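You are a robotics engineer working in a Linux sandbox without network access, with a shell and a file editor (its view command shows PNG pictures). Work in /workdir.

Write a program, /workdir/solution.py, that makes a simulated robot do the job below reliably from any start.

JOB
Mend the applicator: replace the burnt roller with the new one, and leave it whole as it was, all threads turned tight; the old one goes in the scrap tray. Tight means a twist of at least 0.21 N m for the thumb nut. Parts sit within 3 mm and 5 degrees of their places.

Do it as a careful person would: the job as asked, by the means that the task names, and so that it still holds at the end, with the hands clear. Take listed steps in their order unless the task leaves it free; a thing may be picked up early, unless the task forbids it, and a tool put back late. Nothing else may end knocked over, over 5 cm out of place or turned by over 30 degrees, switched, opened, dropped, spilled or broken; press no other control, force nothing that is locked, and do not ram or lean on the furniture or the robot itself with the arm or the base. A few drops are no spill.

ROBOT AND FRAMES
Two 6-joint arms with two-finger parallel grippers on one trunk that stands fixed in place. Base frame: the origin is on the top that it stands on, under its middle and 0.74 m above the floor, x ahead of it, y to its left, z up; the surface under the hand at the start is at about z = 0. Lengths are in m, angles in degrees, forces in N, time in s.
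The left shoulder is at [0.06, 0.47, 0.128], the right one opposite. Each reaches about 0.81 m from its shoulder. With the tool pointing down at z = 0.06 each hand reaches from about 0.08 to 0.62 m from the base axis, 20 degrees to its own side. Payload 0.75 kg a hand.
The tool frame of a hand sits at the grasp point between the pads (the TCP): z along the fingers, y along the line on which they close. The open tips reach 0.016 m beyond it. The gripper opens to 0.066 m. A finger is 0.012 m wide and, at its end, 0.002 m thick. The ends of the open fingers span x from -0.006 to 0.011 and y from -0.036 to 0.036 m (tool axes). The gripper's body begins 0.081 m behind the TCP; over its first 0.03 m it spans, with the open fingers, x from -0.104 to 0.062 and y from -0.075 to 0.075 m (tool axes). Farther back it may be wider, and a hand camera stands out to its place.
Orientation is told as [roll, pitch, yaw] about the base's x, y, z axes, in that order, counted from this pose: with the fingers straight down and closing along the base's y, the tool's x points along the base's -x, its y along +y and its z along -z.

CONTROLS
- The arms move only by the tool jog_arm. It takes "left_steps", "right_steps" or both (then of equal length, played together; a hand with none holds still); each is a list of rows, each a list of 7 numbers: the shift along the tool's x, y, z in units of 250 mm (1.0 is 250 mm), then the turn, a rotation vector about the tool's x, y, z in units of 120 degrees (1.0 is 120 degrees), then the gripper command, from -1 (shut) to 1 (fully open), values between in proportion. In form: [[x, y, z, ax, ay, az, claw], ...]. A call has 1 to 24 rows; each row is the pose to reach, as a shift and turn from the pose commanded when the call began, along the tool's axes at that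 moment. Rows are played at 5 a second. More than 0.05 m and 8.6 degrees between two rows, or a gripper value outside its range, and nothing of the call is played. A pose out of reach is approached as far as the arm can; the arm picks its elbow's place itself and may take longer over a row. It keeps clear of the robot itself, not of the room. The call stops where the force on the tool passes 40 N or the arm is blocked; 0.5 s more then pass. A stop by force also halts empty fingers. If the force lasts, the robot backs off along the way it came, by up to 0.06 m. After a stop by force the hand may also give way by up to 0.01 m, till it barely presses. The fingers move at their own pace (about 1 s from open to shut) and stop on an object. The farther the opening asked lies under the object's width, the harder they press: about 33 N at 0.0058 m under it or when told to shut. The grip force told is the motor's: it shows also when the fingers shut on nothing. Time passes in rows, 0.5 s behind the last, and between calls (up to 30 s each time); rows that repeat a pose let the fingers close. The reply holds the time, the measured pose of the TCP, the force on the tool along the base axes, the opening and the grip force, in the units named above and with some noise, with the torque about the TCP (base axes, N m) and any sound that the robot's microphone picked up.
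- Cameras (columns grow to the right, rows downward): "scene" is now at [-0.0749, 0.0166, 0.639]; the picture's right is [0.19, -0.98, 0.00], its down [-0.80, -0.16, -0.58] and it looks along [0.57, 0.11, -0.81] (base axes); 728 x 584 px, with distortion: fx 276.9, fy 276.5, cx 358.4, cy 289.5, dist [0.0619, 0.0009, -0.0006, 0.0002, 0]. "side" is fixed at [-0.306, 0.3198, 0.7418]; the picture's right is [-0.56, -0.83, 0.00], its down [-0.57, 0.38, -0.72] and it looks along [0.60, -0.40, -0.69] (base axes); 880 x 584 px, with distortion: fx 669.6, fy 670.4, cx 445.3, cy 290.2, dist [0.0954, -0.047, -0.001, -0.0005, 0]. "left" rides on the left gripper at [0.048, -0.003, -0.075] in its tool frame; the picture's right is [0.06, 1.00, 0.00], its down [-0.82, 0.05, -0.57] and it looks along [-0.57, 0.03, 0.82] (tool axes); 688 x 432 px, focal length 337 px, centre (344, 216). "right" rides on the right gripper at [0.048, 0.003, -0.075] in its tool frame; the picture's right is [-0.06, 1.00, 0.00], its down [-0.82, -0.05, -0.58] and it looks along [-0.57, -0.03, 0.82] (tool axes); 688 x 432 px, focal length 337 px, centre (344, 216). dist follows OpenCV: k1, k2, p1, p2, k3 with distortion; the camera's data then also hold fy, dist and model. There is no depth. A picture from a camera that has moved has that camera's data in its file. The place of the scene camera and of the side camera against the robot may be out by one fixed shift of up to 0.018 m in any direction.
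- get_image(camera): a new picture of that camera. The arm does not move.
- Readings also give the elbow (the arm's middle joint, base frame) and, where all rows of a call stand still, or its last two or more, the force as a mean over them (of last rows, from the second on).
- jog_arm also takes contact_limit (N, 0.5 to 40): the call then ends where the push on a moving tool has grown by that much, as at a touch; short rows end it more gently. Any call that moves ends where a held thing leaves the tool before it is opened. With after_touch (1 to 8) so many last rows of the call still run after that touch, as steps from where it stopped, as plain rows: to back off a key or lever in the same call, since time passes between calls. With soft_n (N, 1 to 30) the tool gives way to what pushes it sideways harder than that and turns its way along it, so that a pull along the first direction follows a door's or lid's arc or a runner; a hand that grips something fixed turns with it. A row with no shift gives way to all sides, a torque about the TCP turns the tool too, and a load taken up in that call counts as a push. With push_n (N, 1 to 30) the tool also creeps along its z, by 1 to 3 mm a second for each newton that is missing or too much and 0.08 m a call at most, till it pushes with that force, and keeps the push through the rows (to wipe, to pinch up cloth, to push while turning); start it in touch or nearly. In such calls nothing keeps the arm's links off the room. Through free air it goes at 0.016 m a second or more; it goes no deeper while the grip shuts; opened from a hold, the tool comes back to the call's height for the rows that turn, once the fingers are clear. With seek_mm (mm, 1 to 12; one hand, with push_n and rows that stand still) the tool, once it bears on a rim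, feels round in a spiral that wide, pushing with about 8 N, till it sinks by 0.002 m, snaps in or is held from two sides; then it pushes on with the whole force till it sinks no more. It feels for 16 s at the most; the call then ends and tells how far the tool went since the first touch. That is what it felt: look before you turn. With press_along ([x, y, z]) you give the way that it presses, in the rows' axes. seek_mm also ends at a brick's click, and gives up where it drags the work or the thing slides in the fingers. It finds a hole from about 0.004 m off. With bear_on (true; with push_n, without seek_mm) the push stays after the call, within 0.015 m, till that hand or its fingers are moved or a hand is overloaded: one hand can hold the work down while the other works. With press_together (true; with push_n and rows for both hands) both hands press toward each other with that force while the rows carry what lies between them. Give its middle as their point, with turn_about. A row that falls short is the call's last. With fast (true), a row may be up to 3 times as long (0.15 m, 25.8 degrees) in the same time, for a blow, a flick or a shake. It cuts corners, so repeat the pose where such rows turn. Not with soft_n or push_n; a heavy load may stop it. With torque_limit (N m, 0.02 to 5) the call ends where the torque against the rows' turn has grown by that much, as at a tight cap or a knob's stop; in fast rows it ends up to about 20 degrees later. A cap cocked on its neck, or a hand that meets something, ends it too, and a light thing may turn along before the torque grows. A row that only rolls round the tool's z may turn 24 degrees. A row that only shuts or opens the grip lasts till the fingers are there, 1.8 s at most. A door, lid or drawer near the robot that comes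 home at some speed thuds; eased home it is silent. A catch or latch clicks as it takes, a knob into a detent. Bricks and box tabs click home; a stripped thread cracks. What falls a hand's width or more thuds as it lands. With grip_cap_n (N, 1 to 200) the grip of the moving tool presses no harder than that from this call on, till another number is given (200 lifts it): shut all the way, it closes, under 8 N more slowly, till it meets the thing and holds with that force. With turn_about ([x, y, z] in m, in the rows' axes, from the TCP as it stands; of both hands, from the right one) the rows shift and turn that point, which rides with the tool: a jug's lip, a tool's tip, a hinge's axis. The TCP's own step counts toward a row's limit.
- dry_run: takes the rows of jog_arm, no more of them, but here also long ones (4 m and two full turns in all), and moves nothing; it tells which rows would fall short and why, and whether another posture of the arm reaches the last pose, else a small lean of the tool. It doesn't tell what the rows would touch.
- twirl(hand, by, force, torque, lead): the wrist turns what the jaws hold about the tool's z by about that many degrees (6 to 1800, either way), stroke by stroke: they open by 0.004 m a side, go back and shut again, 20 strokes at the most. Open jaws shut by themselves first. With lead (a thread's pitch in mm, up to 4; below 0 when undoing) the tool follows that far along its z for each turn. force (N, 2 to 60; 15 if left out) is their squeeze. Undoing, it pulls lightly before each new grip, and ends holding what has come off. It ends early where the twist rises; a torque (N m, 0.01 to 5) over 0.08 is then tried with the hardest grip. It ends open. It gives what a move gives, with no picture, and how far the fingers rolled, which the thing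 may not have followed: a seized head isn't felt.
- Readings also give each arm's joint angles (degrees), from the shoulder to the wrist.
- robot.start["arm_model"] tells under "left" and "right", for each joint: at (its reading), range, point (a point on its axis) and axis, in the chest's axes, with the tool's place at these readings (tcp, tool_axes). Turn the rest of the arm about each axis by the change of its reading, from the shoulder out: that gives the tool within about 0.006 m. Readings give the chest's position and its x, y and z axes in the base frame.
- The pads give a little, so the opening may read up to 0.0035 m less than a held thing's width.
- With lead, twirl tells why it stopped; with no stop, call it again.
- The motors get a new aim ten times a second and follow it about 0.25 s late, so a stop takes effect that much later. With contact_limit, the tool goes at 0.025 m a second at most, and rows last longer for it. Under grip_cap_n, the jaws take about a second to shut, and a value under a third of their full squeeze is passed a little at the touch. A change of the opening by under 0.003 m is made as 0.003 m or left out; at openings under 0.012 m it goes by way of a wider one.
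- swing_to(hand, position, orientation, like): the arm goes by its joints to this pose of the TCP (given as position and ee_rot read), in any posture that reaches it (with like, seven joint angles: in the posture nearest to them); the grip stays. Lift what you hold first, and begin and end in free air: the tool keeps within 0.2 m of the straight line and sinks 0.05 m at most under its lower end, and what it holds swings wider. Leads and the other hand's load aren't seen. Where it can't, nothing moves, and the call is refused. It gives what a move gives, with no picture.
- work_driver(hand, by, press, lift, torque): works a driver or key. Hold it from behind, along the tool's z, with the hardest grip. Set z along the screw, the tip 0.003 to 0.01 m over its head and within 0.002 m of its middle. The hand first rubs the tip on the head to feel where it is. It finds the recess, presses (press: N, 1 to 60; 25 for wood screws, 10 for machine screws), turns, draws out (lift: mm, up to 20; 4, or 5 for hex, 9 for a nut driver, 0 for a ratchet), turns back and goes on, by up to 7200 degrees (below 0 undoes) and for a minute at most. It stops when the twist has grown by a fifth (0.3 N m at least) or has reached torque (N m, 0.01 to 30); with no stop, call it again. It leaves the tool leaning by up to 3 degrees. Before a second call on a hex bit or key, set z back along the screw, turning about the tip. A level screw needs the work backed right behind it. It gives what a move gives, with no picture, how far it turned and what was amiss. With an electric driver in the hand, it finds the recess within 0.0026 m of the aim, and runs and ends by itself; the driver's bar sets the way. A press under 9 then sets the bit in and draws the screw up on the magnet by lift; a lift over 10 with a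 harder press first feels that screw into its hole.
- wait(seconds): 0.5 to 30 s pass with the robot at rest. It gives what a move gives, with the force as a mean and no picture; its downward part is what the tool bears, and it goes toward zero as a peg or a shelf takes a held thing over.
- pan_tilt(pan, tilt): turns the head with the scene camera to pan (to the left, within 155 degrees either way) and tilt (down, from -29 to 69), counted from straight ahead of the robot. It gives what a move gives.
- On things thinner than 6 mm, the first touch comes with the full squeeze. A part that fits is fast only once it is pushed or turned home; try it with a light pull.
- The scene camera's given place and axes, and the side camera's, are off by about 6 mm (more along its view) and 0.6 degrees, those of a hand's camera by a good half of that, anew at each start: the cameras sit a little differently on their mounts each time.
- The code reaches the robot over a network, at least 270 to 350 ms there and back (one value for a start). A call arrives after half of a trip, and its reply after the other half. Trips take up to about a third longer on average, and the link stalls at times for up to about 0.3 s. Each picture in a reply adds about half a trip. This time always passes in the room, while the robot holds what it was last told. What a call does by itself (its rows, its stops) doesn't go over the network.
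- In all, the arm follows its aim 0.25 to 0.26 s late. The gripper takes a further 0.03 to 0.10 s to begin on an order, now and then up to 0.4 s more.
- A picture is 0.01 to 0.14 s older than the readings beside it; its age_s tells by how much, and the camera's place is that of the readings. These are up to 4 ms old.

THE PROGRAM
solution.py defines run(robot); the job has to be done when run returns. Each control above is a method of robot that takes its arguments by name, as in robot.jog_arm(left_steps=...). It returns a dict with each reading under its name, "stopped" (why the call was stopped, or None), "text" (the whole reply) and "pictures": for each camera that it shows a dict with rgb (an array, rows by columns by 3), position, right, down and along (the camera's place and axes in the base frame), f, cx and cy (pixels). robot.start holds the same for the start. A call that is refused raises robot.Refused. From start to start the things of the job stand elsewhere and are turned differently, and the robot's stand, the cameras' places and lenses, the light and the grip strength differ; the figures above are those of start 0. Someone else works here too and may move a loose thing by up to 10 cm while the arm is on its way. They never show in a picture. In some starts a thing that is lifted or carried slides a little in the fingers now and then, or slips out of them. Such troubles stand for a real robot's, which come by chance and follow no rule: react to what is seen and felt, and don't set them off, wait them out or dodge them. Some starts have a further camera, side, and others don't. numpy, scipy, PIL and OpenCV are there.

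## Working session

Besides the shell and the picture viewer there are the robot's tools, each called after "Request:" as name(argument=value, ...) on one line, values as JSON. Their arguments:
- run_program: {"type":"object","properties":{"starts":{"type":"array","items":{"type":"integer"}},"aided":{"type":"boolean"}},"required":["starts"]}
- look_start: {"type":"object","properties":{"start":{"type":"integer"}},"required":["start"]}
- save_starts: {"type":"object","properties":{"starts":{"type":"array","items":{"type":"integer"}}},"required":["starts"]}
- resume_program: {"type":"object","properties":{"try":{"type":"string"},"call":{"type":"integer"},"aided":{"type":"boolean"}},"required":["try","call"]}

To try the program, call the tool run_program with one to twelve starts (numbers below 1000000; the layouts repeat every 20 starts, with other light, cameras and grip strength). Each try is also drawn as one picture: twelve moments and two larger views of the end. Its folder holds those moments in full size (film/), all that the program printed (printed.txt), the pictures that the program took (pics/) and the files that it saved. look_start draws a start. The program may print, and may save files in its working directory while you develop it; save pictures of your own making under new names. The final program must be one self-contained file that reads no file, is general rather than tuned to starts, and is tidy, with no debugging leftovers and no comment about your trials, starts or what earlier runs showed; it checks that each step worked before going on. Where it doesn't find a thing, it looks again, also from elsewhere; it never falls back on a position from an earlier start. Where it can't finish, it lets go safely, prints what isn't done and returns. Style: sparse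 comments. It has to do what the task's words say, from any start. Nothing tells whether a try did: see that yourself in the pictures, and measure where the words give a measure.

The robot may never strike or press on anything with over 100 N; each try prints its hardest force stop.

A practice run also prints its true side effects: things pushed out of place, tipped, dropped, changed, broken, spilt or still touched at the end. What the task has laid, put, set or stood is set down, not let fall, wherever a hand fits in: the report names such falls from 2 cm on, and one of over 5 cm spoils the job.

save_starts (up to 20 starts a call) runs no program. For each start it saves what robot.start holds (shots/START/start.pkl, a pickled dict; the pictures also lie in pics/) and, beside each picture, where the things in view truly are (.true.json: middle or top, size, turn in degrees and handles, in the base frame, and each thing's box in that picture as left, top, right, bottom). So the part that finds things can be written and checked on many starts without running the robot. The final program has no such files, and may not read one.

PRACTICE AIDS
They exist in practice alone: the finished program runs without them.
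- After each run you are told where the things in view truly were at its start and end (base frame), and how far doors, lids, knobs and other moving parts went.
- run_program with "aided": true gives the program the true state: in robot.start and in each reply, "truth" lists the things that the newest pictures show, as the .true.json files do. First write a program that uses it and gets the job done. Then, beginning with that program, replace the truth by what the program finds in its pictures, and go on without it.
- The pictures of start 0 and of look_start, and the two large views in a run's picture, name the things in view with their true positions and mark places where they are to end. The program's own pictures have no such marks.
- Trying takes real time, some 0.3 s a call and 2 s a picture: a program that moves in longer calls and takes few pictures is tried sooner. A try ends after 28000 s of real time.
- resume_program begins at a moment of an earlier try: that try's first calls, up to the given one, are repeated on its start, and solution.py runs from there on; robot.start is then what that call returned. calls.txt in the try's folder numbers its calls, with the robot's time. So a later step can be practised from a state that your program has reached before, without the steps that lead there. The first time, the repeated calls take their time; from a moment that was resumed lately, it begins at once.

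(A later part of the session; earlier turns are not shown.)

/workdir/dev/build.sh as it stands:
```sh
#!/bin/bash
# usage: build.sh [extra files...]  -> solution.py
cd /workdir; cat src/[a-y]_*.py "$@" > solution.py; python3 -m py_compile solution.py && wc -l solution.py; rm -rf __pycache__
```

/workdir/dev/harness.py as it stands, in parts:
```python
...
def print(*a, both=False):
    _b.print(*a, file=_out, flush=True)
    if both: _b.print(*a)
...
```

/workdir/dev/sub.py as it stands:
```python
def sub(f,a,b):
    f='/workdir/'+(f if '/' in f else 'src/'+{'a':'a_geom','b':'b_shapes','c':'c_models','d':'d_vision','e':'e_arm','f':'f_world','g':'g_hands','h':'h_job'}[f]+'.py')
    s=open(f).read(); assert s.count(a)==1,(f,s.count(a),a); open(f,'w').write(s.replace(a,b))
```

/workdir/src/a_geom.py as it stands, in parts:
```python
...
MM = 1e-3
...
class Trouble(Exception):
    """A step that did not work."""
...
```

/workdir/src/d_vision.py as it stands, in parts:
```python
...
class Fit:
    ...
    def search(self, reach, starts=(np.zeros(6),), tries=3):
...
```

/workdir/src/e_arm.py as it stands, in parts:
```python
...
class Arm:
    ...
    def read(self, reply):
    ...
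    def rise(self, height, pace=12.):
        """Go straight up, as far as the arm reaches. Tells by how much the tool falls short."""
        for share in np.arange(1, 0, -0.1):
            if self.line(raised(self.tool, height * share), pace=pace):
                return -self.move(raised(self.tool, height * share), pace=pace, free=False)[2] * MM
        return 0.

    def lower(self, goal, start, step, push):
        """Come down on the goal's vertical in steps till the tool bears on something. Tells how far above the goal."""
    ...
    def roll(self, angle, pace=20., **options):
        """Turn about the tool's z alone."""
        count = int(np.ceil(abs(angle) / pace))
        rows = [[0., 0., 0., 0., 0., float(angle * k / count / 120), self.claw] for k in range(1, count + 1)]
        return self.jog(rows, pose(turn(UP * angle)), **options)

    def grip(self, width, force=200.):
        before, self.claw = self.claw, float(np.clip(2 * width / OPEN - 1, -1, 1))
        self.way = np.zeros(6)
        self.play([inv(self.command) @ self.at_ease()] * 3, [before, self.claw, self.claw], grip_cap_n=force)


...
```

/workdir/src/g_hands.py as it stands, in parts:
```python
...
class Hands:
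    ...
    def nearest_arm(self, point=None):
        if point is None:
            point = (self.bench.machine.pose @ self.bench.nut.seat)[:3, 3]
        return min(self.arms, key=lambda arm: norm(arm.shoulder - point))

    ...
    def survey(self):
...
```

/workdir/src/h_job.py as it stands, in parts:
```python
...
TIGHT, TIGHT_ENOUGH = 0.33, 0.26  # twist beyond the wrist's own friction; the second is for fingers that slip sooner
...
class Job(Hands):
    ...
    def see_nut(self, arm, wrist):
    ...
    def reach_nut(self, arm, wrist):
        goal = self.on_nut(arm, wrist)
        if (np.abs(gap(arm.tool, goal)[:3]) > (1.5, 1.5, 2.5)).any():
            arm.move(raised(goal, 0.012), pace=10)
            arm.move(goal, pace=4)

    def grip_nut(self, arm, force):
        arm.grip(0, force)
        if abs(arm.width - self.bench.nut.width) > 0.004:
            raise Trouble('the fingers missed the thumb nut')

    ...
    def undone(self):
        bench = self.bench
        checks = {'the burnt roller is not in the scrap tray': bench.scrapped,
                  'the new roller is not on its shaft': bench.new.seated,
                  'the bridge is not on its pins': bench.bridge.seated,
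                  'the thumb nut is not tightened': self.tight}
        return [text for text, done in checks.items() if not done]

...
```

Request:
run_program(starts=[200000,200002,200003,200005], aided=true)

```text
start 200000: the program ran to its end; ended at 779 s after 443 calls; force stops 0; side effects: none; picture: runs/034_start200000/film.png
truly, at the start (base frame, m): new roller middle [0.334, -0.236, 0.026], turned 151.0 degrees; bearing bridge middle [0.28, -0.075, 0.093], turned -90.0 degrees; thumb nut middle [0.28, -0.086, 0.109], turned -90.0 degrees; burnt roller middle [0.28, -0.04, 0.06], turned -90.0 degrees; scrap tray top [0.153, 0.215, 0.004], turned -104.0 degrees; applicator leaflet middle [0.5, 0.078, 0.133], turned -79.0 degrees; scrap tray middle [0.153, 0.215, 0.015], turned -104.0 degrees
truly, at the end (base frame, m): new roller middle [0.28, -0.04, 0.06], turned -150.0 degrees; bearing bridge middle [0.28, -0.075, 0.093], turned -90.0 degrees; thumb nut middle [0.28, -0.086, 0.109], turned -38.0 degrees; burnt roller middle [0.154, 0.213, 0.03], turned -59.0 degrees; scrap tray top [0.153, 0.214, 0.004], turned -104.0 degrees; scrap tray middle [0.153, 0.214, 0.015], turned -104.0 degrees; applicator leaflet middle [0.5, 0.078, 0.133], turned -79.0 degrees
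as delivered free [-0.05 -0.06 -0.01 -0.01] peak net 0.09 [-0.08, -0.03, -0.08, -0.08, -0.04, -0.08, -0.07, -0.07, -0.04, -0.1, -0.06, -0.06, -0.11, -0.12, -0.08, -0.08, -0.07, -0.12, -0.05, -0.08, -0.07, -0.05, -0.04, -0.05, -0.02, -0.05, -0.07, -0.03, -0.07, -0.07, -0.04, -0.05, -0.12, -0.07, -0.08, -0.08, -0.06, -0.08, -0.04, -0.06, -0.07, -0.06, -0.1, -0.01, -0.06] q7 32.3 20.2 -39.5
Done.
as left free [-0.01 -0.02 -0.02 -0.02] peak net 0.42 [-0.12, -0.29, -0.44, -0.39, -0.39, -0.37, -0.35, -0.34, -0.3, -0.27, -0.26, -0.26, -0.25, -0.24, -0.2, -0.11, -0.12, -0.08, -0.1, -0.06, -0.05, -0.09, -0.11, -0.08, -0.08, -0.06, -0.03, -0.02, -0.02, -0.09, -0.01, -0.13, -0.02, -0.04, -0.1, -0.08, -0.06, -0.03, -0.05, -0.03, -0.06, -0.05, -0.07, -0.02, -0.04] q7 33.0 20.7 -39.0

start 200002: the program ran to its end; ended at 802 s after 459 calls; force stops 0; side effects: none; picture: runs/034_start200002/film.png
truly, at the start (base frame, m): new roller middle [0.325, -0.265, 0.026], turned 16.0 degrees; bearing bridge middle [0.28, -0.025, 0.093], turned -90.0 degrees; thumb nut middle [0.28, -0.036, 0.109], turned -90.0 degrees; burnt roller middle [0.28, 0.01, 0.06], turned -90.0 degrees; scrap tray top [0.159, 0.186, 0.004], turned -124.0 degrees; scrap tray middle [0.159, 0.186, 0.015], turned -124.0 degrees; applicator leaflet middle [0.567, 0.093, 0.133], turned -91.0 degrees
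truly, at the end (base frame, m): new roller middle [0.28, 0.01, 0.06], turned 22.0 degrees; bearing bridge middle [0.28, -0.025, 0.093], turned -90.0 degrees; thumb nut middle [0.28, -0.036, 0.109], turned -94.0 degrees; burnt roller middle [0.162, 0.183, 0.03], turned -48.0 degrees; scrap tray top [0.159, 0.186, 0.004], turned -124.0 degrees; scrap tray middle [0.159, 0.186, 0.015], turned -124.0 degrees; applicator leaflet middle [0.567, 0.093, 0.133], turned -91.0 degrees
as delivered free [-0.02 -0.   -0.    0.  ] peak net 0.12 [-0.07, -0.08, -0.07, -0.08, -0.06, -0.04, -0.05, -0.09, -0.07, -0.1, -0.05, -0.08, -0.05, -0.08, -0.08, -0.01, -0.06, -0.06, -0.08, -0.07, -0.13, 0.01, -0.09, -0.06, -0.07, -0.06, -0.1, -0.05, -0.05, -0.08, -0.05, -0.05, -0.06, -0.05, -0.07, -0.05, -0.07, -0.03, -0.02, -0.01, -0.05, -0.1, -0.04, -0.05, -0.04] q7 31.5 19.5 -40.3
Setback: the bridge slipped from the fingers.
Done.
as left free [-0.04 -0.02 -0.05 -0.04] peak net 0.24 [0.04, -0.09, -0.22, -0.28, -0.24, -0.21, -0.2, -0.2, -0.16, -0.12, -0.07, -0.12, -0.04, -0.05, -0.1, -0.06, -0.05, -0.06, -0.03, -0.09, -0.05, -0.06, -0.08, -0.07, -0.04, -0.1, -0.07, -0.06, -0.07, -0.03, -0.04, -0.08, -0.08, -0.05, -0.04, -0.1, -0.05, -0.06, -0.06, -0.05, -0.04, -0.05, -0.02, -0.07, -0.05] q7 31.6 20.0 -40.0

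start 200003: the program ran to its end; ended at 821 s after 462 calls; force stops 0; side effects: none; picture: runs/034_start200003/film.png
truly, at the start (base frame, m): new roller middle [0.298, -0.224, 0.026], turned -58.0 degrees; bearing bridge middle [0.18, -0.075, 0.093], turned -90.0 degrees; thumb nut middle [0.18, -0.086, 0.109], turned -90.0 degrees; burnt roller middle [0.18, -0.04, 0.06], turned -90.0 degrees; scrap tray top [0.228, 0.222, 0.004], turned -122.0 degrees; applicator leaflet middle [0.472, -0.036, 0.133], turned -92.0 degrees; scrap tray middle [0.228, 0.222, 0.015], turned -122.0 degrees
truly, at the end (base frame, m): new roller middle [0.18, -0.04, 0.06], turned -15.0 degrees; bearing bridge middle [0.18, -0.075, 0.093], turned -90.0 degrees; thumb nut middle [0.18, -0.086, 0.109], turned -26.0 degrees; burnt roller middle [0.23, 0.219, 0.03], turned -63.0 degrees; scrap tray top [0.228, 0.222, 0.004], turned -122.0 degrees; scrap tray middle [0.228, 0.222, 0.015], turned -122.0 degrees; applicator leaflet middle [0.472, -0.036, 0.133], turned -92.0 degrees
as delivered free [ 0.03  0.   -0.    0.04] peak net 0.17 [-0.04, -0.09, -0.13, -0.11, -0.1, -0.04, -0.1, -0.1, -0.09, -0.1, -0.09, -0.11, -0.1, -0.08, -0.1, -0.09, -0.15, -0.08, -0.12, -0.09, -0.07, -0.09, -0.08, -0.1, -0.11, -0.07, -0.13, -0.08, -0.11, -0.09, -0.1, -0.07, -0.09, -0.05, -0.07, -0.11, -0.1, -0.08, -0.06, -0.07, -0.1, -0.08, -0.08, -0.09, -0.08] q7 31.2 19.2 -40.6
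Setback: the fingers missed the thumb nut.
Done.
as left free [-0.01 -0.08 -0.   -0.04] peak net 0.43 [-0.09, -0.23, -0.23, -0.28, -0.33, -0.4, -0.4, -0.4, -0.46, -0.4, -0.37, -0.36, -0.36, -0.3, -0.25, -0.26, -0.27, -0.19, -0.12, -0.23, -0.15, -0.06, -0.04, -0.09, -0.1, -0.05, -0.12, -0.1, -0.11, -0.03, -0.13, -0.07, -0.08, -0.1, -0.06, -0.07, -0.03, -0.12, -0.08, -0.11, -0.02, -0.07, -0.04, -0.04, -0.09] q7 32.1 20.4 -39.4

start 200005: the program ran to its end; ended at 805 s after 451 calls; force stops 0; side effects: none; picture: runs/034_start200005/film.png
truly, at the start (base frame, m): new roller middle [0.223, -0.028, 0.026], turned 75.0 degrees; bearing bridge middle [0.33, 0.025, 0.093], turned -90.0 degrees; thumb nut middle [0.33, 0.014, 0.109], turned -90.0 degrees; burnt roller middle [0.33, 0.06, 0.06], turned -90.0 degrees; scrap tray top [0.327, 0.338, 0.004], turned -75.0 degrees; scrap tray middle [0.327, 0.338, 0.015], turned -75.0 degrees; applicator leaflet middle [0.623, 0.088, 0.133], turned -82.0 degrees
truly, at the end (base frame, m): new roller middle [0.33, 0.06, 0.06], turned 74.0 degrees; bearing bridge middle [0.33, 0.025, 0.093], turned -90.0 degrees; thumb nut middle [0.33, 0.014, 0.109], turned -67.0 degrees; burnt roller middle [0.328, 0.337, 0.03], turned 4.0 degrees; scrap tray top [0.327, 0.338, 0.004], turned -75.0 degrees; applicator leaflet middle [0.623, 0.088, 0.133], turned -82.0 degrees; scrap tray middle [0.327, 0.338, 0.015], turned -75.0 degrees
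as delivered free [-0.03  0.02  0.    0.  ] peak net 0.14 [-0.11, -0.07, -0.04, -0.07, -0.07, -0.11, -0.08, -0.08, -0.02, -0.04, -0.1, -0.1, -0.08, -0.03, -0.1, -0.02, -0.07, -0.06, -0.03, -0.07, -0.06, -0.09, -0.07, -0.07, -0.09, -0.08, -0.07, -0.06, -0.11, -0.06, -0.04, -0.05, -0.04, -0.06, -0.06, -0.07, -0.06, -0.04, -0.08, -0.02, -0.05, -0.08, -0.14, -0.06, -0.09] q7 -31.2 -19.1 40.7
Done.
as left free [ 0.   -0.06 -0.02 -0.02] peak net 0.45 [-0.1, -0.19, -0.28, -0.25, -0.22, -0.3, -0.28, -0.33, -0.29, -0.38, -0.33, -0.35, -0.35, -0.4, -0.44, -0.4, -0.43, -0.47, -0.44, -0.43, -0.46, -0.41, -0.42, -0.41, -0.39, -0.27, -0.15, -0.02, -0.06, -0.05, -0.08, -0.05, -0.06, -0.06, -0.06, -0.04, -0.11, -0.08, -0.08, -0.06, -0.07, -0.09, -0.04, -0.09, -0.11] q7 -30.9 -20.3 41.0
```

```bash
cd /workdir && cat > dev/twist_h.py <<'E'


# ---- twist against the true turn of the nut
class Spy:
    def __init__(s, r): s.r, s.start, s.Refused = r, r.start, r.Refused
    def __getattr__(s, name):
        def call(**kw):
            r = getattr(s.r, name)(**kw); s.last = r
            extra = [l for l in r['text'].split('\n') if 'sound' in l.lower() or 'heard' in l.lower() or 'crack' in l.lower()]
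            if extra or r.get('stopped'): print('   ', name, r.get('stopped'), extra)
            return r
        return call
def run(robot):
    robot = Spy(robot); job = Job(robot); job.survey()
    arm, nut = job.nearest_arm(), job.bench.nut
    def yaw():
        r = robot.get_image(camera=arm.name)
        return [t['yaw'] for t in r['truth'] if t['name'] == 'thumb nut' and 'yaw' in t]
    def go(step, n, stop=lambda t: False):
        q0, rows = arm.q[5], []
        for k in range(n):
            arm.roll(step); rows.append('%.1f:%.2f' % (abs(arm.q[5] - q0), arm.twist))
            if stop(arm.twist): break
        print('  ', ' '.join(rows), '| w %.1f F %.0f' % (arm.width / MM, robot.last[arm.name + '_grasp_force']), 'yaw', yaw())
    wrist = arm.side * 55
    job.see_nut(arm, wrist); job.reach_nut(arm, wrist)
    print('free', yaw()); go(1, 4)
    job.grip_nut(arm, 200); print('tighten', yaw(), 'twist %.2f' % arm.twist); go(1.5, 50, lambda t: t > 0.36)
    arm.grip(nut.opening); print('opened', yaw())
    job.grip_nut(arm, 200); print('undo', yaw(), 'twist %.2f' % arm.twist); go(-0.75, 18)
    arm.grip(nut.opening); job.grip_nut(arm, 200); print('all the way', yaw()); go(1.5, 50)
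    arm.grip(nut.opening); job.grip_nut(arm, 200); print('undo', yaw()); go(-1, 25)
    arm.grip(nut.opening); arm.rise(0.04)
E
dev/build.sh dev/twist_h.py
```

```text
1759 solution.py
```

Request:
run_program(starts=[200000,200002,200003], aided=true)

```text
start 200000: the program crashed; ended at 150 s after 116 calls; force stops 0; side effects: glue nut is still touched; picture: runs/035_start200000/film.png
truly, at the start (base frame, m): new roller middle [0.334, -0.236, 0.026], turned 151.0 degrees; bearing bridge middle [0.28, -0.075, 0.093], turned -90.0 degrees; thumb nut middle [0.28, -0.086, 0.109], turned -90.0 degrees; burnt roller middle [0.28, -0.04, 0.06], turned -90.0 degrees; scrap tray top [0.153, 0.215, 0.004], turned -104.0 degrees; applicator leaflet middle [0.5, 0.078, 0.133], turned -79.0 degrees; scrap tray middle [0.153, 0.215, 0.015], turned -104.0 degrees
truly, at the end (base frame, m): new roller middle [0.334, -0.236, 0.026], turned 151.0 degrees; bearing bridge middle [0.28, -0.075, 0.093], turned -90.0 degrees; thumb nut middle [0.28, -0.086, 0.109], turned -104.0 degrees; burnt roller middle [0.28, -0.04, 0.06], turned -90.0 degrees; scrap tray top [0.153, 0.215, 0.004], turned -104.0 degrees; scrap tray middle [0.153, 0.215, 0.015], turned -104.0 degrees; applicator leaflet middle [0.5, 0.078, 0.133], turned -79.0 degrees
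free [-90.0]
   1.0:0.01 2.1:-0.00 3.0:-0.00 4.0:0.02 | w 49.9 F 0 yaw [-90.0]
tighten [-90.0] twist -0.00
   1.2:0.17 2.3:0.19 3.6:0.18 5.3:0.19 6.7:0.24 8.1:0.25 9.3:0.27 10.6:0.35 12.3:0.36 13.7:0.36 14.9:0.36 16.6:0.41 | w 30.3 F 33 yaw [-97.0]
opened [-98.0]
undo [-98.0] twist 0.05
   0.0:-0.14 0.5:-0.23 1.1:-0.24 1.7:-0.26 2.4:-0.35 3.2:-0.32 3.8:-0.39 4.5:-0.32 5.1:-0.39 6.0:-0.33 7.6:-0.23 8.0:-0.28 8.4:-0.25 9.8:-0.14 10.7:-0.13 11.1:-0.15 12.5:-0.03 13.3:-0.05 | w 30.1 F 33 yaw [-88.0]
all the way [-89.0]
   1.0:0.09 2.6:0.15 3.5:0.18 5.1:0.21 6.0:0.35 7.5:0.33 8.9:0.41 10.6:0.37 11.7:0.43 13.4:0.42 14.6:0.47 16.4:0.50 17.4:0.53 19.0:0.53 20.4:0.53 22.1:0.50 23.5:0.48 25.2:0.53 27.6:0.21 28.8:0.26 30.4:0.34 31.6:0.37 32.7:0.44 34.5:0.36 35.7:0.46 37.1:0.48 38.5:0.51 39.7:0.55 41.5:0.55 42.6:0.61 45.6:0.21 46.2:0.43 47.4:0.57 49.0:0.48 50.1:0.53 53.2:0.28 54.5:0.23 55.6:0.29 56.7:0.39 58.7:0.33 59.5:0.45 60.6:0.51 62.9:0.39 64.0:0.49 65.1:0.52 67.5:0.30 68.5:0.39 70.0:0.45 71.4:0.54 74.4:-0.01 | w 26.2 F 33 yaw [-104.0]
Traceback (most recent call last):
  File "solution.py", line 1758, in run
    arm.grip(nut.opening); job.grip_nut(arm, 200); print('undo', yaw()); go(-1, 25)
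                           ~~~~~~~~~~~~^^^^^^^^^^
  File "solution.py", line 1479, in grip_nut
    raise Trouble('the fingers missed the thumb nut')
<run_path>.Trouble: the fingers missed the thumb nut

start 200002: the program ran to its end; ended at 173 s after 144 calls; force stops 0; side effects: none; picture: runs/035_start200002/film.png
truly, at the start (base frame, m): new roller middle [0.325, -0.265, 0.026], turned 16.0 degrees; bearing bridge middle [0.28, -0.025, 0.093], turned -90.0 degrees; thumb nut middle [0.28, -0.036, 0.109], turned -90.0 degrees; burnt roller middle [0.28, 0.01, 0.06], turned -90.0 degrees; scrap tray top [0.159, 0.186, 0.004], turned -124.0 degrees; scrap tray middle [0.159, 0.186, 0.015], turned -124.0 degrees; applicator leaflet middle [0.567, 0.093, 0.133], turned -91.0 degrees
truly, at the end (base frame, m): new roller middle [0.325, -0.265, 0.026], turned 16.0 degrees; bearing bridge middle [0.28, -0.025, 0.093], turned -90.0 degrees; thumb nut middle [0.28, -0.036, 0.109], turned -95.0 degrees; burnt roller middle [0.28, 0.01, 0.06], turned -90.0 degrees; scrap tray top [0.159, 0.186, 0.004], turned -124.0 degrees; scrap tray middle [0.159, 0.186, 0.015], turned -124.0 degrees; applicator leaflet middle [0.567, 0.093, 0.133], turned -91.0 degrees
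free [-90.0]
   0.6:0.03 1.6:0.01 2.6:0.04 3.6:-0.01 | w 50.0 F 0 yaw [-90.0]
tighten [-90.0] twist -0.01
   0.6:0.09 2.0:0.19 3.2:0.22 5.2:0.15 7.1:0.05 8.1:0.12 9.3:0.25 10.6:0.26 12.0:0.29 13.3:0.32 14.8:0.39 | w 30.3 F 33 yaw [-96.0]
opened [-96.0]
undo [-96.0] twist -0.01
   0.0:-0.20 0.2:-0.35 1.1:-0.30 2.1:-0.24 2.8:-0.22 3.6:-0.18 4.5:-0.14 5.5:-0.13 6.5:-0.09 7.4:-0.04 8.1:-0.07 8.8:-0.05 9.4:-0.04 10.1:-0.07 10.8:-0.06 11.7:-0.02 12.5:-0.06 13.1:-0.05 | w 30.3 F 33 yaw [-83.0]
all the way [-83.0]
   1.2:-0.00 2.4:0.08 4.3:0.07 5.5:0.09 6.9:0.05 8.4:0.14 9.6:0.24 10.7:0.29 12.0:0.32 13.5:0.37 14.6:0.40 16.0:0.42 17.4:0.49 18.9:0.52 20.3:0.57 21.5:0.62 22.7:0.65 24.5:0.56 26.2:0.55 27.1:0.70 28.8:0.66 30.5:0.65 31.9:0.57 33.6:0.53 35.3:0.48 37.8:0.33 38.8:0.37 40.6:0.38 41.6:0.47 42.9:0.50 44.2:0.51 47.1:0.14 48.5:0.16 49.9:0.32 51.2:0.31 52.8:0.33 53.5:0.41 54.8:0.50 56.2:0.54 57.9:0.51 59.1:0.53 60.3:0.55 62.3:0.57 63.7:0.58 65.1:0.51 66.4:0.61 69.0:0.32 70.3:0.32 71.9:0.31 73.5:0.34 | w 30.3 F 33 yaw [-106.0]
undo [-106.0]
   0.7:-0.06 1.4:-0.14 2.1:-0.19 3.5:-0.12 4.0:-0.27 4.8:-0.33 5.8:-0.35 6.5:-0.32 8.1:-0.32 9.0:-0.30 9.4:-0.40 10.1:-0.43 11.3:-0.47 12.0:-0.50 13.2:-0.51 13.9:-0.60 14.7:-0.63 15.3:-0.65 16.6:-0.62 18.0:-0.58 19.1:-0.49 20.1:-0.50 21.3:-0.43 22.2:-0.40 24.1:-0.29 | w 28.9 F 33 yaw [-95.0]

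start 200003: the program ran to its end; ended at 173 s after 137 calls; force stops 0; side effects: none; picture: runs/035_start200003/film.png
truly, at the start (base frame, m): new roller middle [0.298, -0.224, 0.026], turned -58.0 degrees; bearing bridge middle [0.18, -0.075, 0.093], turned -90.0 degrees; thumb nut middle [0.18, -0.086, 0.109], turned -90.0 degrees; burnt roller middle [0.18, -0.04, 0.06], turned -90.0 degrees; scrap tray top [0.228, 0.222, 0.004], turned -122.0 degrees; applicator leaflet middle [0.472, -0.036, 0.133], turned -92.0 degrees; scrap tray middle [0.228, 0.222, 0.015], turned -122.0 degrees
truly, at the end (base frame, m): new roller middle [0.298, -0.224, 0.026], turned -58.0 degrees; bearing bridge middle [0.18, -0.075, 0.093], turned -90.0 degrees; thumb nut middle [0.18, -0.086, 0.109], turned -84.0 degrees; burnt roller middle [0.18, -0.04, 0.06], turned -90.0 degrees; scrap tray top [0.228, 0.222, 0.004], turned -122.0 degrees; scrap tray middle [0.228, 0.222, 0.015], turned -122.0 degrees; applicator leaflet middle [0.472, -0.036, 0.133], turned -92.0 degrees
free [-90.0]
   0.4:0.03 1.6:0.05 2.5:0.03 3.5:0.05 | w 50.0 F 0 yaw [-90.0]
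tighten [-90.0] twist -0.00
   0.5:0.11 1.8:0.17 3.1:0.26 4.3:0.38 | w 31.0 F 33 yaw [-94.0]
opened [-94.0]
undo [-94.0] twist -0.02
   0.0:-0.16 0.6:-0.21 1.2:-0.22 1.9:-0.19 2.8:-0.19 3.8:-0.15 4.4:-0.13 5.4:-0.07 6.1:-0.07 6.8:-0.09 7.9:-0.05 8.5:-0.08 9.2:-0.07 10.0:-0.04 10.8:-0.07 11.5:-0.03 12.4:-0.05 13.1:-0.04 | w 31.0 F 33 yaw [-82.0]
all the way [-85.0]
   1.2:0.01 2.4:0.01 4.2:0.04 5.6:0.05 7.0:0.14 8.0:0.23 9.3:0.27 10.5:0.35 12.0:0.40 12.9:0.53 14.2:0.52 15.6:0.46 18.0:0.34 19.1:0.43 20.4:0.40 22.4:0.35 24.1:0.32 25.5:0.27 27.4:0.19 28.9:0.20 30.8:0.16 32.4:0.07 33.4:0.23 34.4:0.40 35.3:0.45 36.6:0.51 37.9:0.57 39.4:0.60 41.1:0.62 42.5:0.59 44.0:0.52 46.0:0.45 47.7:0.42 48.7:0.52 50.7:0.39 52.1:0.39 53.8:0.33 56.0:0.27 57.3:0.28 59.1:0.23 60.3:0.25 61.9:0.20 64.1:0.10 65.3:0.08 66.7:0.20 67.7:0.28 68.8:0.34 70.0:0.45 71.2:0.54 72.4:0.59 | w 30.6 F 33 yaw [-103.0]
undo [-103.0]
   0.3:-0.15 1.0:-0.17 1.9:-0.26 2.6:-0.29 3.3:-0.31 4.5:-0.42 5.0:-0.51 5.8:-0.52 6.5:-0.56 8.0:-0.49 9.1:-0.47 9.7:-0.46 11.1:-0.43 12.4:-0.41 13.4:-0.35 14.5:-0.32 15.8:-0.25 16.9:-0.23 18.0:-0.19 19.1:-0.13 20.2:-0.10 21.2:-0.11 22.1:-0.11 23.0:-0.13 24.2:-0.13 | w 30.2 F 33 yaw [-84.0]
```

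```bash
cd /workdir/dev && python3 - <<'E'
from sub import sub
sub('h',"""TIGHT, TIGHT_ENOUGH = 0.33, 0.26  # twist beyond the wrist's own friction; the second is for fingers that slip sooner
""","""TIGHT, TIGHT_ENOUGH = 0.46, 0.35  # N m as the wrist reads it, which is high; the second is for fingers that slip
""")
sub('h',"""        self.loose = self.tight = self.laid = self.inspected = False
""","""        self.loose = self.laid = self.inspected = False
        self.twist = 0.  # the most that the nut has been tightened with
""")
sub('h',"""        self.see_nut(arm, wrist / 2)
        if nut.rise > 0.0012:
            raise Trouble('the thumb nut is not down')
        self.reach_nut(arm, wrist / 2)
        arm.roll(4)
        friction, most = np.clip(arm.twist, 0, 0.2), 0.
        self.grip_nut(arm, 200)
        for _ in range(50):
            arm.roll(1.5)
            most = max(most, arm.twist - friction)
            if most > TIGHT:
                break
        arm.grip(nut.opening)
        arm.rise(0.04)
        if most < TIGHT_ENOUGH:
            raise Trouble('the thumb nut is not tight')
        self.tight = True
""","""        for wrist in (55, 37, 73):
            if self.twist < TIGHT:
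                self.tighten(arm, arm.side * wrist)
        if self.twist < TIGHT_ENOUGH:
            raise Trouble('the thumb nut is not tight')

    def tighten(self, arm, wrist):
        \"\"\"Turn the nut on in small steps with the hardest grip. A twist counts once it is read twice in a row.\"\"\"
        self.see_nut(arm, wrist)
        if self.bench.nut.rise > 0.0012:
            raise Trouble('the thumb nut is not down')
        self.reach_nut(arm, wrist)
        arm.roll(4)
        friction, twists = np.clip(arm.twist, 0, 0.2), [0.]
        self.grip_nut(arm, 200)
        while len(twists) < 25 and self.twist < TIGHT:
            arm.roll(1.5)
            twists.append(arm.twist - friction)
            self.twist = max(self.twist, min(twists[-2:]))
        arm.grip(self.bench.nut.opening)
        arm.rise(0.04)
""")
sub('h',"""        if not self.tight:
            return self.screw,
""","""        if self.twist < TIGHT_ENOUGH:
            return self.screw,
""")
sub('h',"'the thumb nut is not tightened': self.tight}","'the thumb nut is not tightened': self.twist >= TIGHT_ENOUGH}")
sub('h',"""        print('Not done: ' + '; '.join(self.undone()) + '.' if self.undone() else 'Done.')
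""","""        undone = '; '.join(self.undone())
        print(f'Not done: {undone}.' if undone else f'Done; the thumb nut took a twist of {self.twist:.2f} N m.')
""")
E
cd /workdir && cat > dev/twist_h.py <<'E'


# ---- twist against the true turn of the nut
class Spy:
    def __init__(s, r): s.r, s.start, s.Refused = r, r.start, r.Refused
    def __getattr__(s, name):
        def call(**kw):
            r = getattr(s.r, name)(**kw); s.last = r
            extra = [l for l in r['text'].split('\n') if 'sound' in l.lower() or 'heard' in l.lower() or 'crack' in l.lower()]
            if extra or r.get('stopped'): print('   ', name, r.get('stopped'), extra)
            return r
        return call
def run(robot):
    robot = Spy(robot); job = Job(robot); job.survey()
    arm, nut = job.nearest_arm(), job.bench.nut
    def yaw():
        r = robot.get_image(camera=arm.name)
        return [t['yaw'] for t in r['truth'] if t['name'] == 'thumb nut' and 'yaw' in t]
    roll, rows = arm.roll, []
    def spy(a, **k):
        r = roll(a, **k); rows.append('%.2f' % arm.twist); job.F = robot.last[arm.name + '_grasp_force']; return r
    arm.roll = spy
    for wrist in (55, 37, 73):
        if job.twist < TIGHT:
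            job.tighten(arm, arm.side * wrist); print('tighten', ' '.join(rows), 'F %.0f' % job.F, 'twist %.2f' % job.twist, 'yaw', yaw()); rows.clear()
    globals()['TIGHT'] = 5
    job.tighten(arm, arm.side * 45); print('all the way', ' '.join(rows), 'twist %.2f' % job.twist, 'yaw', yaw())
E
dev/build.sh dev/twist_h.py
```

```text
1759 solution.py
```

Request:
run_program(starts=[200000,200001,200002,200003,200004,200005,100007,100008,100009,100016,100011,100023], aided=true)

```text
start 200000: the program ran to its end; ended at 104 s after 69 calls; force stops 0; side effects: none; picture: runs/036_start200000/film.png
truly, at the start (base frame, m): new roller middle [0.334, -0.236, 0.026], turned 151.0 degrees; bearing bridge middle [0.28, -0.075, 0.093], turned -90.0 degrees; thumb nut middle [0.28, -0.086, 0.109], turned -90.0 degrees; burnt roller middle [0.28, -0.04, 0.06], turned -90.0 degrees; scrap tray top [0.153, 0.215, 0.004], turned -104.0 degrees; applicator leaflet middle [0.5, 0.078, 0.133], turned -79.0 degrees; scrap tray middle [0.153, 0.215, 0.015], turned -104.0 degrees
truly, at the end (base frame, m): new roller middle [0.334, -0.236, 0.026], turned 151.0 degrees; bearing bridge middle [0.28, -0.075, 0.093], turned -90.0 degrees; thumb nut middle [0.28, -0.086, 0.109], turned -104.0 degrees; burnt roller middle [0.28, -0.04, 0.06], turned -90.0 degrees; scrap tray top [0.153, 0.215, 0.004], turned -104.0 degrees; scrap tray middle [0.153, 0.215, 0.015], turned -104.0 degrees; applicator leaflet middle [0.5, 0.078, 0.133], turned -79.0 degrees
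tighten -0.00 0.10 0.12 0.21 0.19 0.24 0.26 0.31 0.36 0.33 0.39 0.40 0.43 0.50 0.53 F 33 twist 0.50 yaw [-99.0]
all the way 0.03 0.06 0.07 0.24 0.33 0.41 0.45 0.55 0.59 0.65 0.68 0.71 0.62 0.47 0.55 0.56 0.59 0.59 0.60 0.37 0.40 0.40 0.48 0.12 0.11 twist 0.66 yaw [-104.0]

start 200001: the program ran to its end; ended at 100 s after 69 calls; force stops 0; side effects: none; picture: runs/036_start200001/film.png
truly, at the start (base frame, m): new roller middle [0.19, -0.222, 0.026], turned 37.0 degrees; bearing bridge middle [0.28, -0.075, 0.093], turned -90.0 degrees; thumb nut middle [0.28, -0.086, 0.109], turned -90.0 degrees; burnt roller middle [0.28, -0.04, 0.06], turned -90.0 degrees; scrap tray top [0.198, 0.196, 0.004], turned -82.0 degrees; applicator leaflet middle [0.455, -0.173, 0.133], turned -93.0 degrees; scrap tray middle [0.198, 0.196, 0.015], turned -82.0 degrees
truly, at the end (base frame, m): new roller middle [0.19, -0.222, 0.026], turned 37.0 degrees; bearing bridge middle [0.28, -0.075, 0.093], turned -90.0 degrees; thumb nut middle [0.28, -0.086, 0.109], turned -102.0 degrees; burnt roller middle [0.28, -0.04, 0.06], turned -90.0 degrees; scrap tray top [0.198, 0.196, 0.004], turned -82.0 degrees; applicator leaflet middle [0.455, -0.173, 0.133], turned -93.0 degrees; scrap tray middle [0.198, 0.196, 0.015], turned -82.0 degrees
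tighten 0.01 0.19 0.22 0.26 0.11 0.17 0.18 0.25 0.30 0.34 0.36 0.38 0.44 0.48 0.49 F 33 twist 0.47 yaw [-98.0]
all the way -0.01 0.18 0.21 0.26 0.29 0.31 0.42 0.43 0.54 0.56 0.57 0.56 0.59 0.59 0.51 0.58 0.61 0.64 0.35 0.32 0.39 0.43 0.40 0.43 0.47 twist 0.61 yaw [-102.0]

start 200002: the program ran to its end; ended at 103 s after 70 calls; force stops 0; side effects: none; picture: runs/036_start200002/film.png
truly, at the start (base frame, m): new roller middle [0.325, -0.265, 0.026], turned 16.0 degrees; bearing bridge middle [0.28, -0.025, 0.093], turned -90.0 degrees; thumb nut middle [0.28, -0.036, 0.109], turned -90.0 degrees; burnt roller middle [0.28, 0.01, 0.06], turned -90.0 degrees; scrap tray top [0.159, 0.186, 0.004], turned -124.0 degrees; scrap tray middle [0.159, 0.186, 0.015], turned -124.0 degrees; applicator leaflet middle [0.567, 0.093, 0.133], turned -91.0 degrees
truly, at the end (base frame, m): new roller middle [0.325, -0.265, 0.026], turned 16.0 degrees; bearing bridge middle [0.28, -0.025, 0.093], turned -90.0 degrees; thumb nut middle [0.28, -0.036, 0.109], turned -103.0 degrees; burnt roller middle [0.28, 0.01, 0.06], turned -90.0 degrees; scrap tray top [0.159, 0.186, 0.004], turned -124.0 degrees; scrap tray middle [0.159, 0.186, 0.015], turned -124.0 degrees; applicator leaflet middle [0.567, 0.093, 0.133], turned -91.0 degrees
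tighten -0.01 0.16 0.22 0.14 0.12 0.16 0.20 0.27 0.27 0.32 0.35 0.37 0.42 0.44 0.51 0.52 F 33 twist 0.51 yaw [-99.0]
all the way 0.03 0.21 0.11 0.13 0.20 0.30 0.38 0.47 0.50 0.59 0.61 0.62 0.59 0.65 0.61 0.61 0.58 0.56 0.50 0.52 0.38 0.48 0.47 0.45 0.53 twist 0.58 yaw [-103.0]

start 200003: the program ran to its end; ended at 114 s after 78 calls; force stops 0; side effects: none; picture: runs/036_start200003/film.png
truly, at the start (base frame, m): new roller middle [0.298, -0.224, 0.026], turned -58.0 degrees; bearing bridge middle [0.18, -0.075, 0.093], turned -90.0 degrees; thumb nut middle [0.18, -0.086, 0.109], turned -90.0 degrees; burnt roller middle [0.18, -0.04, 0.06], turned -90.0 degrees; scrap tray top [0.228, 0.222, 0.004], turned -122.0 degrees; applicator leaflet middle [0.472, -0.036, 0.133], turned -92.0 degrees; scrap tray middle [0.228, 0.222, 0.015], turned -122.0 degrees
truly, at the end (base frame, m): new roller middle [0.298, -0.224, 0.026], turned -58.0 degrees; bearing bridge middle [0.18, -0.075, 0.093], turned -90.0 degrees; thumb nut middle [0.18, -0.086, 0.109], turned -103.0 degrees; burnt roller middle [0.18, -0.04, 0.06], turned -90.0 degrees; scrap tray top [0.228, 0.222, 0.004], turned -122.0 degrees; scrap tray middle [0.228, 0.222, 0.015], turned -122.0 degrees; applicator leaflet middle [0.472, -0.036, 0.133], turned -92.0 degrees
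tighten 0.03 0.20 0.22 0.29 0.40 0.36 0.45 0.38 0.42 0.31 0.36 0.25 0.16 0.17 0.18 0.18 0.29 0.32 0.32 0.36 0.41 0.46 0.55 0.58 F 32 twist 0.52 yaw [-99.0]
all the way 0.07 0.25 0.37 0.38 0.33 0.32 0.22 0.28 0.18 0.11 0.11 0.23 0.29 0.39 0.42 0.53 0.52 0.59 0.70 0.63 0.62 0.64 0.61 0.49 0.65 twist 0.57 yaw [-103.0]

start 200004: the program ran to its end; ended at 107 s after 73 calls; force stops 0; side effects: none; picture: runs/036_start200004/film.png
truly, at the start (base frame, m): new roller middle [0.384, -0.148, 0.026], turned 155.0 degrees; bearing bridge middle [0.28, -0.025, 0.093], turned -90.0 degrees; thumb nut middle [0.28, -0.036, 0.109], turned -90.0 degrees; burnt roller middle [0.28, 0.01, 0.06], turned -90.0 degrees; scrap tray top [0.167, 0.286, 0.004], turned -117.0 degrees; scrap tray middle [0.167, 0.286, 0.015], turned -117.0 degrees; applicator leaflet middle [0.593, -0.004, 0.133], turned -97.0 degrees
truly, at the end (base frame, m): new roller middle [0.384, -0.148, 0.026], turned 155.0 degrees; bearing bridge middle [0.28, -0.025, 0.093], turned -90.0 degrees; thumb nut middle [0.28, -0.036, 0.109], turned -103.0 degrees; burnt roller middle [0.28, 0.01, 0.06], turned -90.0 degrees; scrap tray top [0.167, 0.286, 0.004], turned -117.0 degrees; scrap tray middle [0.167, 0.286, 0.015], turned -117.0 degrees; applicator leaflet middle [0.593, -0.004, 0.133], turned -97.0 degrees
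tighten 0.02 0.10 0.20 0.28 0.22 0.09 0.15 0.18 0.24 0.26 0.31 0.37 0.33 0.39 0.47 0.46 0.48 0.50 0.55 F 33 twist 0.48 yaw [-100.0]
all the way -0.01 0.24 0.22 0.13 0.14 0.19 0.26 0.26 0.35 0.41 0.48 0.54 0.58 0.51 0.58 0.60 0.63 0.67 0.57 0.57 0.23 0.36 0.34 0.38 0.51 twist 0.63 yaw [-103.0]

start 200005: the program ran to its end; ended at 106 s after 70 calls; force stops 0; side effects: none; picture: runs/036_start200005/film.png
truly, at the start (base frame, m): new roller middle [0.223, -0.028, 0.026], turned 75.0 degrees; bearing bridge middle [0.33, 0.025, 0.093], turned -90.0 degrees; thumb nut middle [0.33, 0.014, 0.109], turned -90.0 degrees; burnt roller middle [0.33, 0.06, 0.06], turned -90.0 degrees; scrap tray top [0.327, 0.338, 0.004], turned -75.0 degrees; scrap tray middle [0.327, 0.338, 0.015], turned -75.0 degrees; applicator leaflet middle [0.623, 0.088, 0.133], turned -82.0 degrees
truly, at the end (base frame, m): new roller middle [0.223, -0.028, 0.026], turned 75.0 degrees; bearing bridge middle [0.33, 0.025, 0.093], turned -90.0 degrees; thumb nut middle [0.33, 0.014, 0.109], turned -103.0 degrees; burnt roller middle [0.33, 0.06, 0.06], turned -90.0 degrees; scrap tray top [0.327, 0.338, 0.004], turned -75.0 degrees; applicator leaflet middle [0.623, 0.088, 0.133], turned -82.0 degrees; scrap tray middle [0.327, 0.338, 0.015], turned -75.0 degrees
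tighten 0.03 0.15 0.17 0.07 0.11 0.19 0.19 0.25 0.23 0.29 0.34 0.41 0.42 0.47 0.53 0.52 F 33 twist 0.50 yaw [-99.0]
all the way 0.00 0.19 0.10 0.15 0.27 0.35 0.38 0.42 0.52 0.58 0.59 0.52 0.54 0.60 0.62 0.53 0.54 0.54 0.23 0.24 0.41 0.38 0.46 0.42 0.50 twist 0.59 yaw [-103.0]

start 100007: the program ran to its end; ended at 115 s after 74 calls; force stops 0; side effects: none; picture: runs/036_start100007/film.png
truly, at the start (base frame, m): new roller middle [0.112, -0.057, 0.026], turned 33.0 degrees; bearing bridge middle [0.23, -0.025, 0.093], turned -90.0 degrees; thumb nut middle [0.23, -0.036, 0.109], turned -90.0 degrees; burnt roller middle [0.23, 0.01, 0.06], turned -90.0 degrees; scrap tray top [0.171, 0.282, 0.004], turned -105.0 degrees; applicator leaflet middle [0.448, -0.089, 0.133], turned -80.0 degrees; scrap tray middle [0.171, 0.282, 0.015], turned -105.0 degrees
truly, at the end (base frame, m): new roller middle [0.112, -0.057, 0.026], turned 33.0 degrees; bearing bridge middle [0.23, -0.025, 0.093], turned -90.0 degrees; thumb nut middle [0.23, -0.036, 0.109], turned -102.0 degrees; burnt roller middle [0.23, 0.01, 0.06], turned -90.0 degrees; scrap tray top [0.171, 0.282, 0.004], turned -105.0 degrees; applicator leaflet middle [0.448, -0.089, 0.133], turned -80.0 degrees; scrap tray middle [0.171, 0.282, 0.015], turned -105.0 degrees
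tighten 0.04 0.13 0.23 0.25 0.30 0.39 0.29 0.31 0.28 0.25 0.14 0.16 0.21 0.30 0.36 0.38 0.43 0.46 0.50 0.53 F 31 twist 0.46 yaw [-99.0]
all the way 0.04 0.31 0.33 0.29 0.27 0.10 0.13 0.20 0.26 0.31 0.40 0.43 0.53 0.54 0.60 0.54 0.58 0.56 0.54 0.47 0.58 0.48 0.31 0.32 0.33 twist 0.52 yaw [-102.0]

start 100008: the program ran to its end; ended at 106 s after 69 calls; force stops 0; side effects: none; picture: runs/036_start100008/film.png
truly, at the start (base frame, m): new roller middle [0.209, -0.2, 0.026], turned 129.0 degrees; bearing bridge middle [0.28, -0.075, 0.093], turned -90.0 degrees; thumb nut middle [0.28, -0.086, 0.109], turned -90.0 degrees; burnt roller middle [0.28, -0.04, 0.06], turned -90.0 degrees; scrap tray top [0.255, 0.204, 0.004], turned -77.0 degrees; applicator leaflet middle [0.539, 0.036, 0.133], turned -70.0 degrees; scrap tray middle [0.255, 0.204, 0.015], turned -77.0 degrees
truly, at the end (base frame, m): new roller middle [0.209, -0.2, 0.026], turned 129.0 degrees; bearing bridge middle [0.28, -0.075, 0.093], turned -90.0 degrees; thumb nut middle [0.28, -0.086, 0.109], turned -103.0 degrees; burnt roller middle [0.28, -0.04, 0.06], turned -90.0 degrees; scrap tray top [0.255, 0.204, 0.004], turned -77.0 degrees; scrap tray middle [0.255, 0.204, 0.015], turned -77.0 degrees; applicator leaflet middle [0.539, 0.036, 0.133], turned -70.0 degrees
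tighten 0.02 0.09 0.11 0.19 0.20 0.25 0.28 0.30 0.33 0.36 0.41 0.46 0.45 0.55 0.55 F 33 twist 0.53 yaw [-100.0]
all the way -0.01 0.15 0.19 0.25 0.30 0.34 0.41 0.47 0.58 0.56 0.49 0.52 0.59 0.62 0.59 0.54 0.44 0.37 0.46 0.36 0.40 0.39 0.48 0.52 0.59 twist 0.59 yaw [-103.0]

start 100009: the program crashed; ended at 74 s after 44 calls; force stops 0; side effects: none; picture: runs/036_start100009/film.png
truly, at the start (base frame, m): new roller middle [0.339, 0.062, 0.026], turned 139.0 degrees; bearing bridge middle [0.23, -0.075, 0.093], turned -90.0 degrees; thumb nut middle [0.23, -0.086, 0.109], turned -90.0 degrees; burnt roller middle [0.23, -0.04, 0.06], turned -90.0 degrees; scrap tray top [0.32, 0.237, 0.004], turned -119.0 degrees; scrap tray middle [0.32, 0.237, 0.015], turned -119.0 degrees; applicator leaflet middle [0.542, 0.085, 0.133], turned -94.0 degrees
truly, at the end (base frame, m): new roller middle [0.339, 0.062, 0.026], turned 139.0 degrees; bearing bridge middle [0.23, -0.075, 0.093], turned -90.0 degrees; thumb nut middle [0.23, -0.086, 0.109], turned -100.0 degrees; burnt roller middle [0.23, -0.04, 0.06], turned -90.0 degrees; scrap tray top [0.32, 0.237, 0.004], turned -119.0 degrees; scrap tray middle [0.32, 0.237, 0.015], turned -119.0 degrees; applicator leaflet middle [0.542, 0.085, 0.133], turned -94.0 degrees
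tighten 0.05 0.13 0.21 0.22 0.32 0.30 0.34 0.33 0.26 0.04 0.25 0.19 0.23 0.27 0.33 0.35 0.46 0.48 0.50 0.54 0.57 F 33 twist 0.49 yaw [-100.0]
Traceback (most recent call last):
  File "solution.py", line 1759, in run
    job.tighten(arm, arm.side * 45); print('all the way', ' '.join(rows), 'twist %.2f' % job.twist, 'yaw', yaw())
    ~~~~~~~~~~~^^^^^^^^^^^^^^^^^^^^
  File "solution.py", line 1522, in tighten
    raise Trouble('the thumb nut is not down')
<run_path>.Trouble: the thumb nut is not down

start 100016: the program ran to its end; ended at 103 s after 70 calls; force stops 0; side effects: none; picture: runs/036_start100016/film.png
truly, at the start (base frame, m): new roller middle [0.411, -0.178, 0.026], turned -147.0 degrees; bearing bridge middle [0.33, -0.025, 0.093], turned -90.0 degrees; thumb nut middle [0.33, -0.036, 0.109], turned -90.0 degrees; burnt roller middle [0.33, 0.01, 0.06], turned -90.0 degrees; scrap tray top [0.194, 0.188, 0.004], turned -101.0 degrees; scrap tray middle [0.194, 0.188, 0.015], turned -101.0 degrees; applicator leaflet middle [0.612, 0.072, 0.133], turned -104.0 degrees
truly, at the end (base frame, m): new roller middle [0.411, -0.178, 0.026], turned -147.0 degrees; bearing bridge middle [0.33, -0.025, 0.093], turned -90.0 degrees; thumb nut middle [0.33, -0.036, 0.109], turned -103.0 degrees; burnt roller middle [0.33, 0.01, 0.06], turned -90.0 degrees; scrap tray top [0.194, 0.188, 0.004], turned -101.0 degrees; scrap tray middle [0.194, 0.188, 0.015], turned -101.0 degrees; applicator leaflet middle [0.612, 0.072, 0.133], turned -104.0 degrees
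tighten 0.07 0.11 0.18 0.19 0.24 0.27 0.30 0.31 0.42 0.38 0.40 0.46 0.45 0.52 0.53 0.59 F 31 twist 0.46 yaw [-100.0]
all the way 0.03 0.02 0.14 0.25 0.34 0.36 0.43 0.49 0.59 0.65 0.64 0.59 0.62 0.58 0.61 0.56 0.62 0.53 0.42 0.45 0.45 0.41 0.54 0.19 0.18 twist 0.61 yaw [-103.0]

start 100011: the program ran to its end; ended at 109 s after 74 calls; force stops 0; side effects: none; picture: runs/036_start100011/film.png
truly, at the start (base frame, m): new roller middle [0.349, -0.231, 0.026], turned -160.0 degrees; bearing bridge middle [0.23, -0.075, 0.093], turned -90.0 degrees; thumb nut middle [0.23, -0.086, 0.109], turned -90.0 degrees; burnt roller middle [0.23, -0.04, 0.06], turned -90.0 degrees; scrap tray top [0.206, 0.249, 0.004], turned -76.0 degrees; applicator leaflet middle [0.469, 0.041, 0.133], turned -95.0 degrees; scrap tray middle [0.206, 0.249, 0.015], turned -76.0 degrees
truly, at the end (base frame, m): new roller middle [0.349, -0.231, 0.026], turned -160.0 degrees; bearing bridge middle [0.23, -0.075, 0.093], turned -90.0 degrees; thumb nut middle [0.23, -0.086, 0.109], turned -102.0 degrees; burnt roller middle [0.23, -0.04, 0.06], turned -90.0 degrees; scrap tray top [0.206, 0.249, 0.004], turned -76.0 degrees; scrap tray middle [0.206, 0.249, 0.015], turned -76.0 degrees; applicator leaflet middle [0.469, 0.041, 0.133], turned -95.0 degrees
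tighten 0.05 0.18 0.22 0.28 0.35 0.30 0.26 0.12 0.11 0.16 0.25 0.28 0.32 0.32 0.37 0.39 0.47 0.49 0.58 0.56 F 33 twist 0.51 yaw [-100.0]
all the way -0.01 0.22 0.09 0.19 0.18 0.25 0.24 0.23 0.29 0.32 0.35 0.40 0.45 0.51 0.48 0.59 0.61 0.60 0.61 0.65 0.63 0.47 0.30 0.34 0.39 twist 0.63 yaw [-102.0]

start 100023: the program ran to its end; ended at 115 s after 77 calls; force stops 0; side effects: none; picture: runs/036_start100023/film.png
truly, at the start (base frame, m): new roller middle [0.298, -0.224, 0.026], turned -58.0 degrees; bearing bridge middle [0.18, -0.075, 0.093], turned -90.0 degrees; thumb nut middle [0.18, -0.086, 0.109], turned -90.0 degrees; burnt roller middle [0.18, -0.04, 0.06], turned -90.0 degrees; scrap tray top [0.228, 0.222, 0.004], turned -122.0 degrees; applicator leaflet middle [0.472, -0.036, 0.133], turned -92.0 degrees; scrap tray middle [0.228, 0.222, 0.015], turned -122.0 degrees
truly, at the end (base frame, m): new roller middle [0.298, -0.224, 0.026], turned -58.0 degrees; bearing bridge middle [0.18, -0.075, 0.093], turned -90.0 degrees; thumb nut middle [0.18, -0.086, 0.109], turned -103.0 degrees; burnt roller middle [0.18, -0.04, 0.06], turned -90.0 degrees; scrap tray top [0.228, 0.222, 0.004], turned -122.0 degrees; scrap tray middle [0.228, 0.222, 0.015], turned -122.0 degrees; applicator leaflet middle [0.472, -0.036, 0.133], turned -92.0 degrees
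tighten 0.03 0.13 0.17 0.26 0.28 0.40 0.43 0.43 0.41 0.36 0.34 0.31 0.28 0.15 0.20 0.17 0.27 0.34 0.40 0.44 0.49 0.56 0.57 F 33 twist 0.53 yaw [-100.0]
all the way 0.02 0.35 0.42 0.49 0.44 0.38 0.29 0.36 0.27 0.17 0.15 0.21 0.32 0.35 0.40 0.41 0.55 0.60 0.66 0.66 0.65 0.64 0.61 0.55 0.56 twist 0.64 yaw [-103.0]
```

```bash
cd /workdir/runs && python3 - <<'E'
import glob,re,numpy as np
first,last,loose=[],[],[]
for f in sorted(glob.glob('02[0-9]_*/detail.txt')+glob.glob('03[0-2]_*/detail.txt')):
    L=open(f).read().split('\n')
    r=[(i,[float(x) for x in re.search(r'x \[([^\]]*)\]',l).group(1).split()][2],float(re.search(r' q (\S+)',l).group(1))) for i,l in enumerate(L) if 'on_pins thumb nut q' in l]
    if len(r)>3 and any('Done' in l for l in L[-8:]): first.append(r[0][1]); last.append(r[-1][1]); loose.append(r[1][1])
for n,a in (('first',first),('last',last),('loose',loose)):
    a=np.sort(a); print(n,len(a),a[:6],np.median(a),a[-8:])
E
ls 036_start100009/pics
```

```text
first 51 [0.  0.1 0.1 0.1 0.1 0.1] 0.3 [0.6 0.6 0.7 0.8 0.8 0.8 0.8 0.9]
last 51 [-0.   0.1  0.2  0.3  0.3  0.3] 0.7 [1.  1.  1.  1.  1.  1.1 1.1 1.2]
loose 51 [7.6 7.6 7.7 7.7 7.8 7.8] 8.0 [8.2 8.2 8.3 8.4 8.4 8.4 8.5 8.5]
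000_left.json
000_left.png
000_right.json
000_right.png
000_scene.json
000_scene.png
000_side.json
000_side.png
006_scene.json
006_scene.png
009_right.json
009_right.png
011_right.json
011_right.png
014_right.json
014_right.png
018_right.json
018_right.png
051_right.json
051_right.png
054_right.json
054_right.png
```

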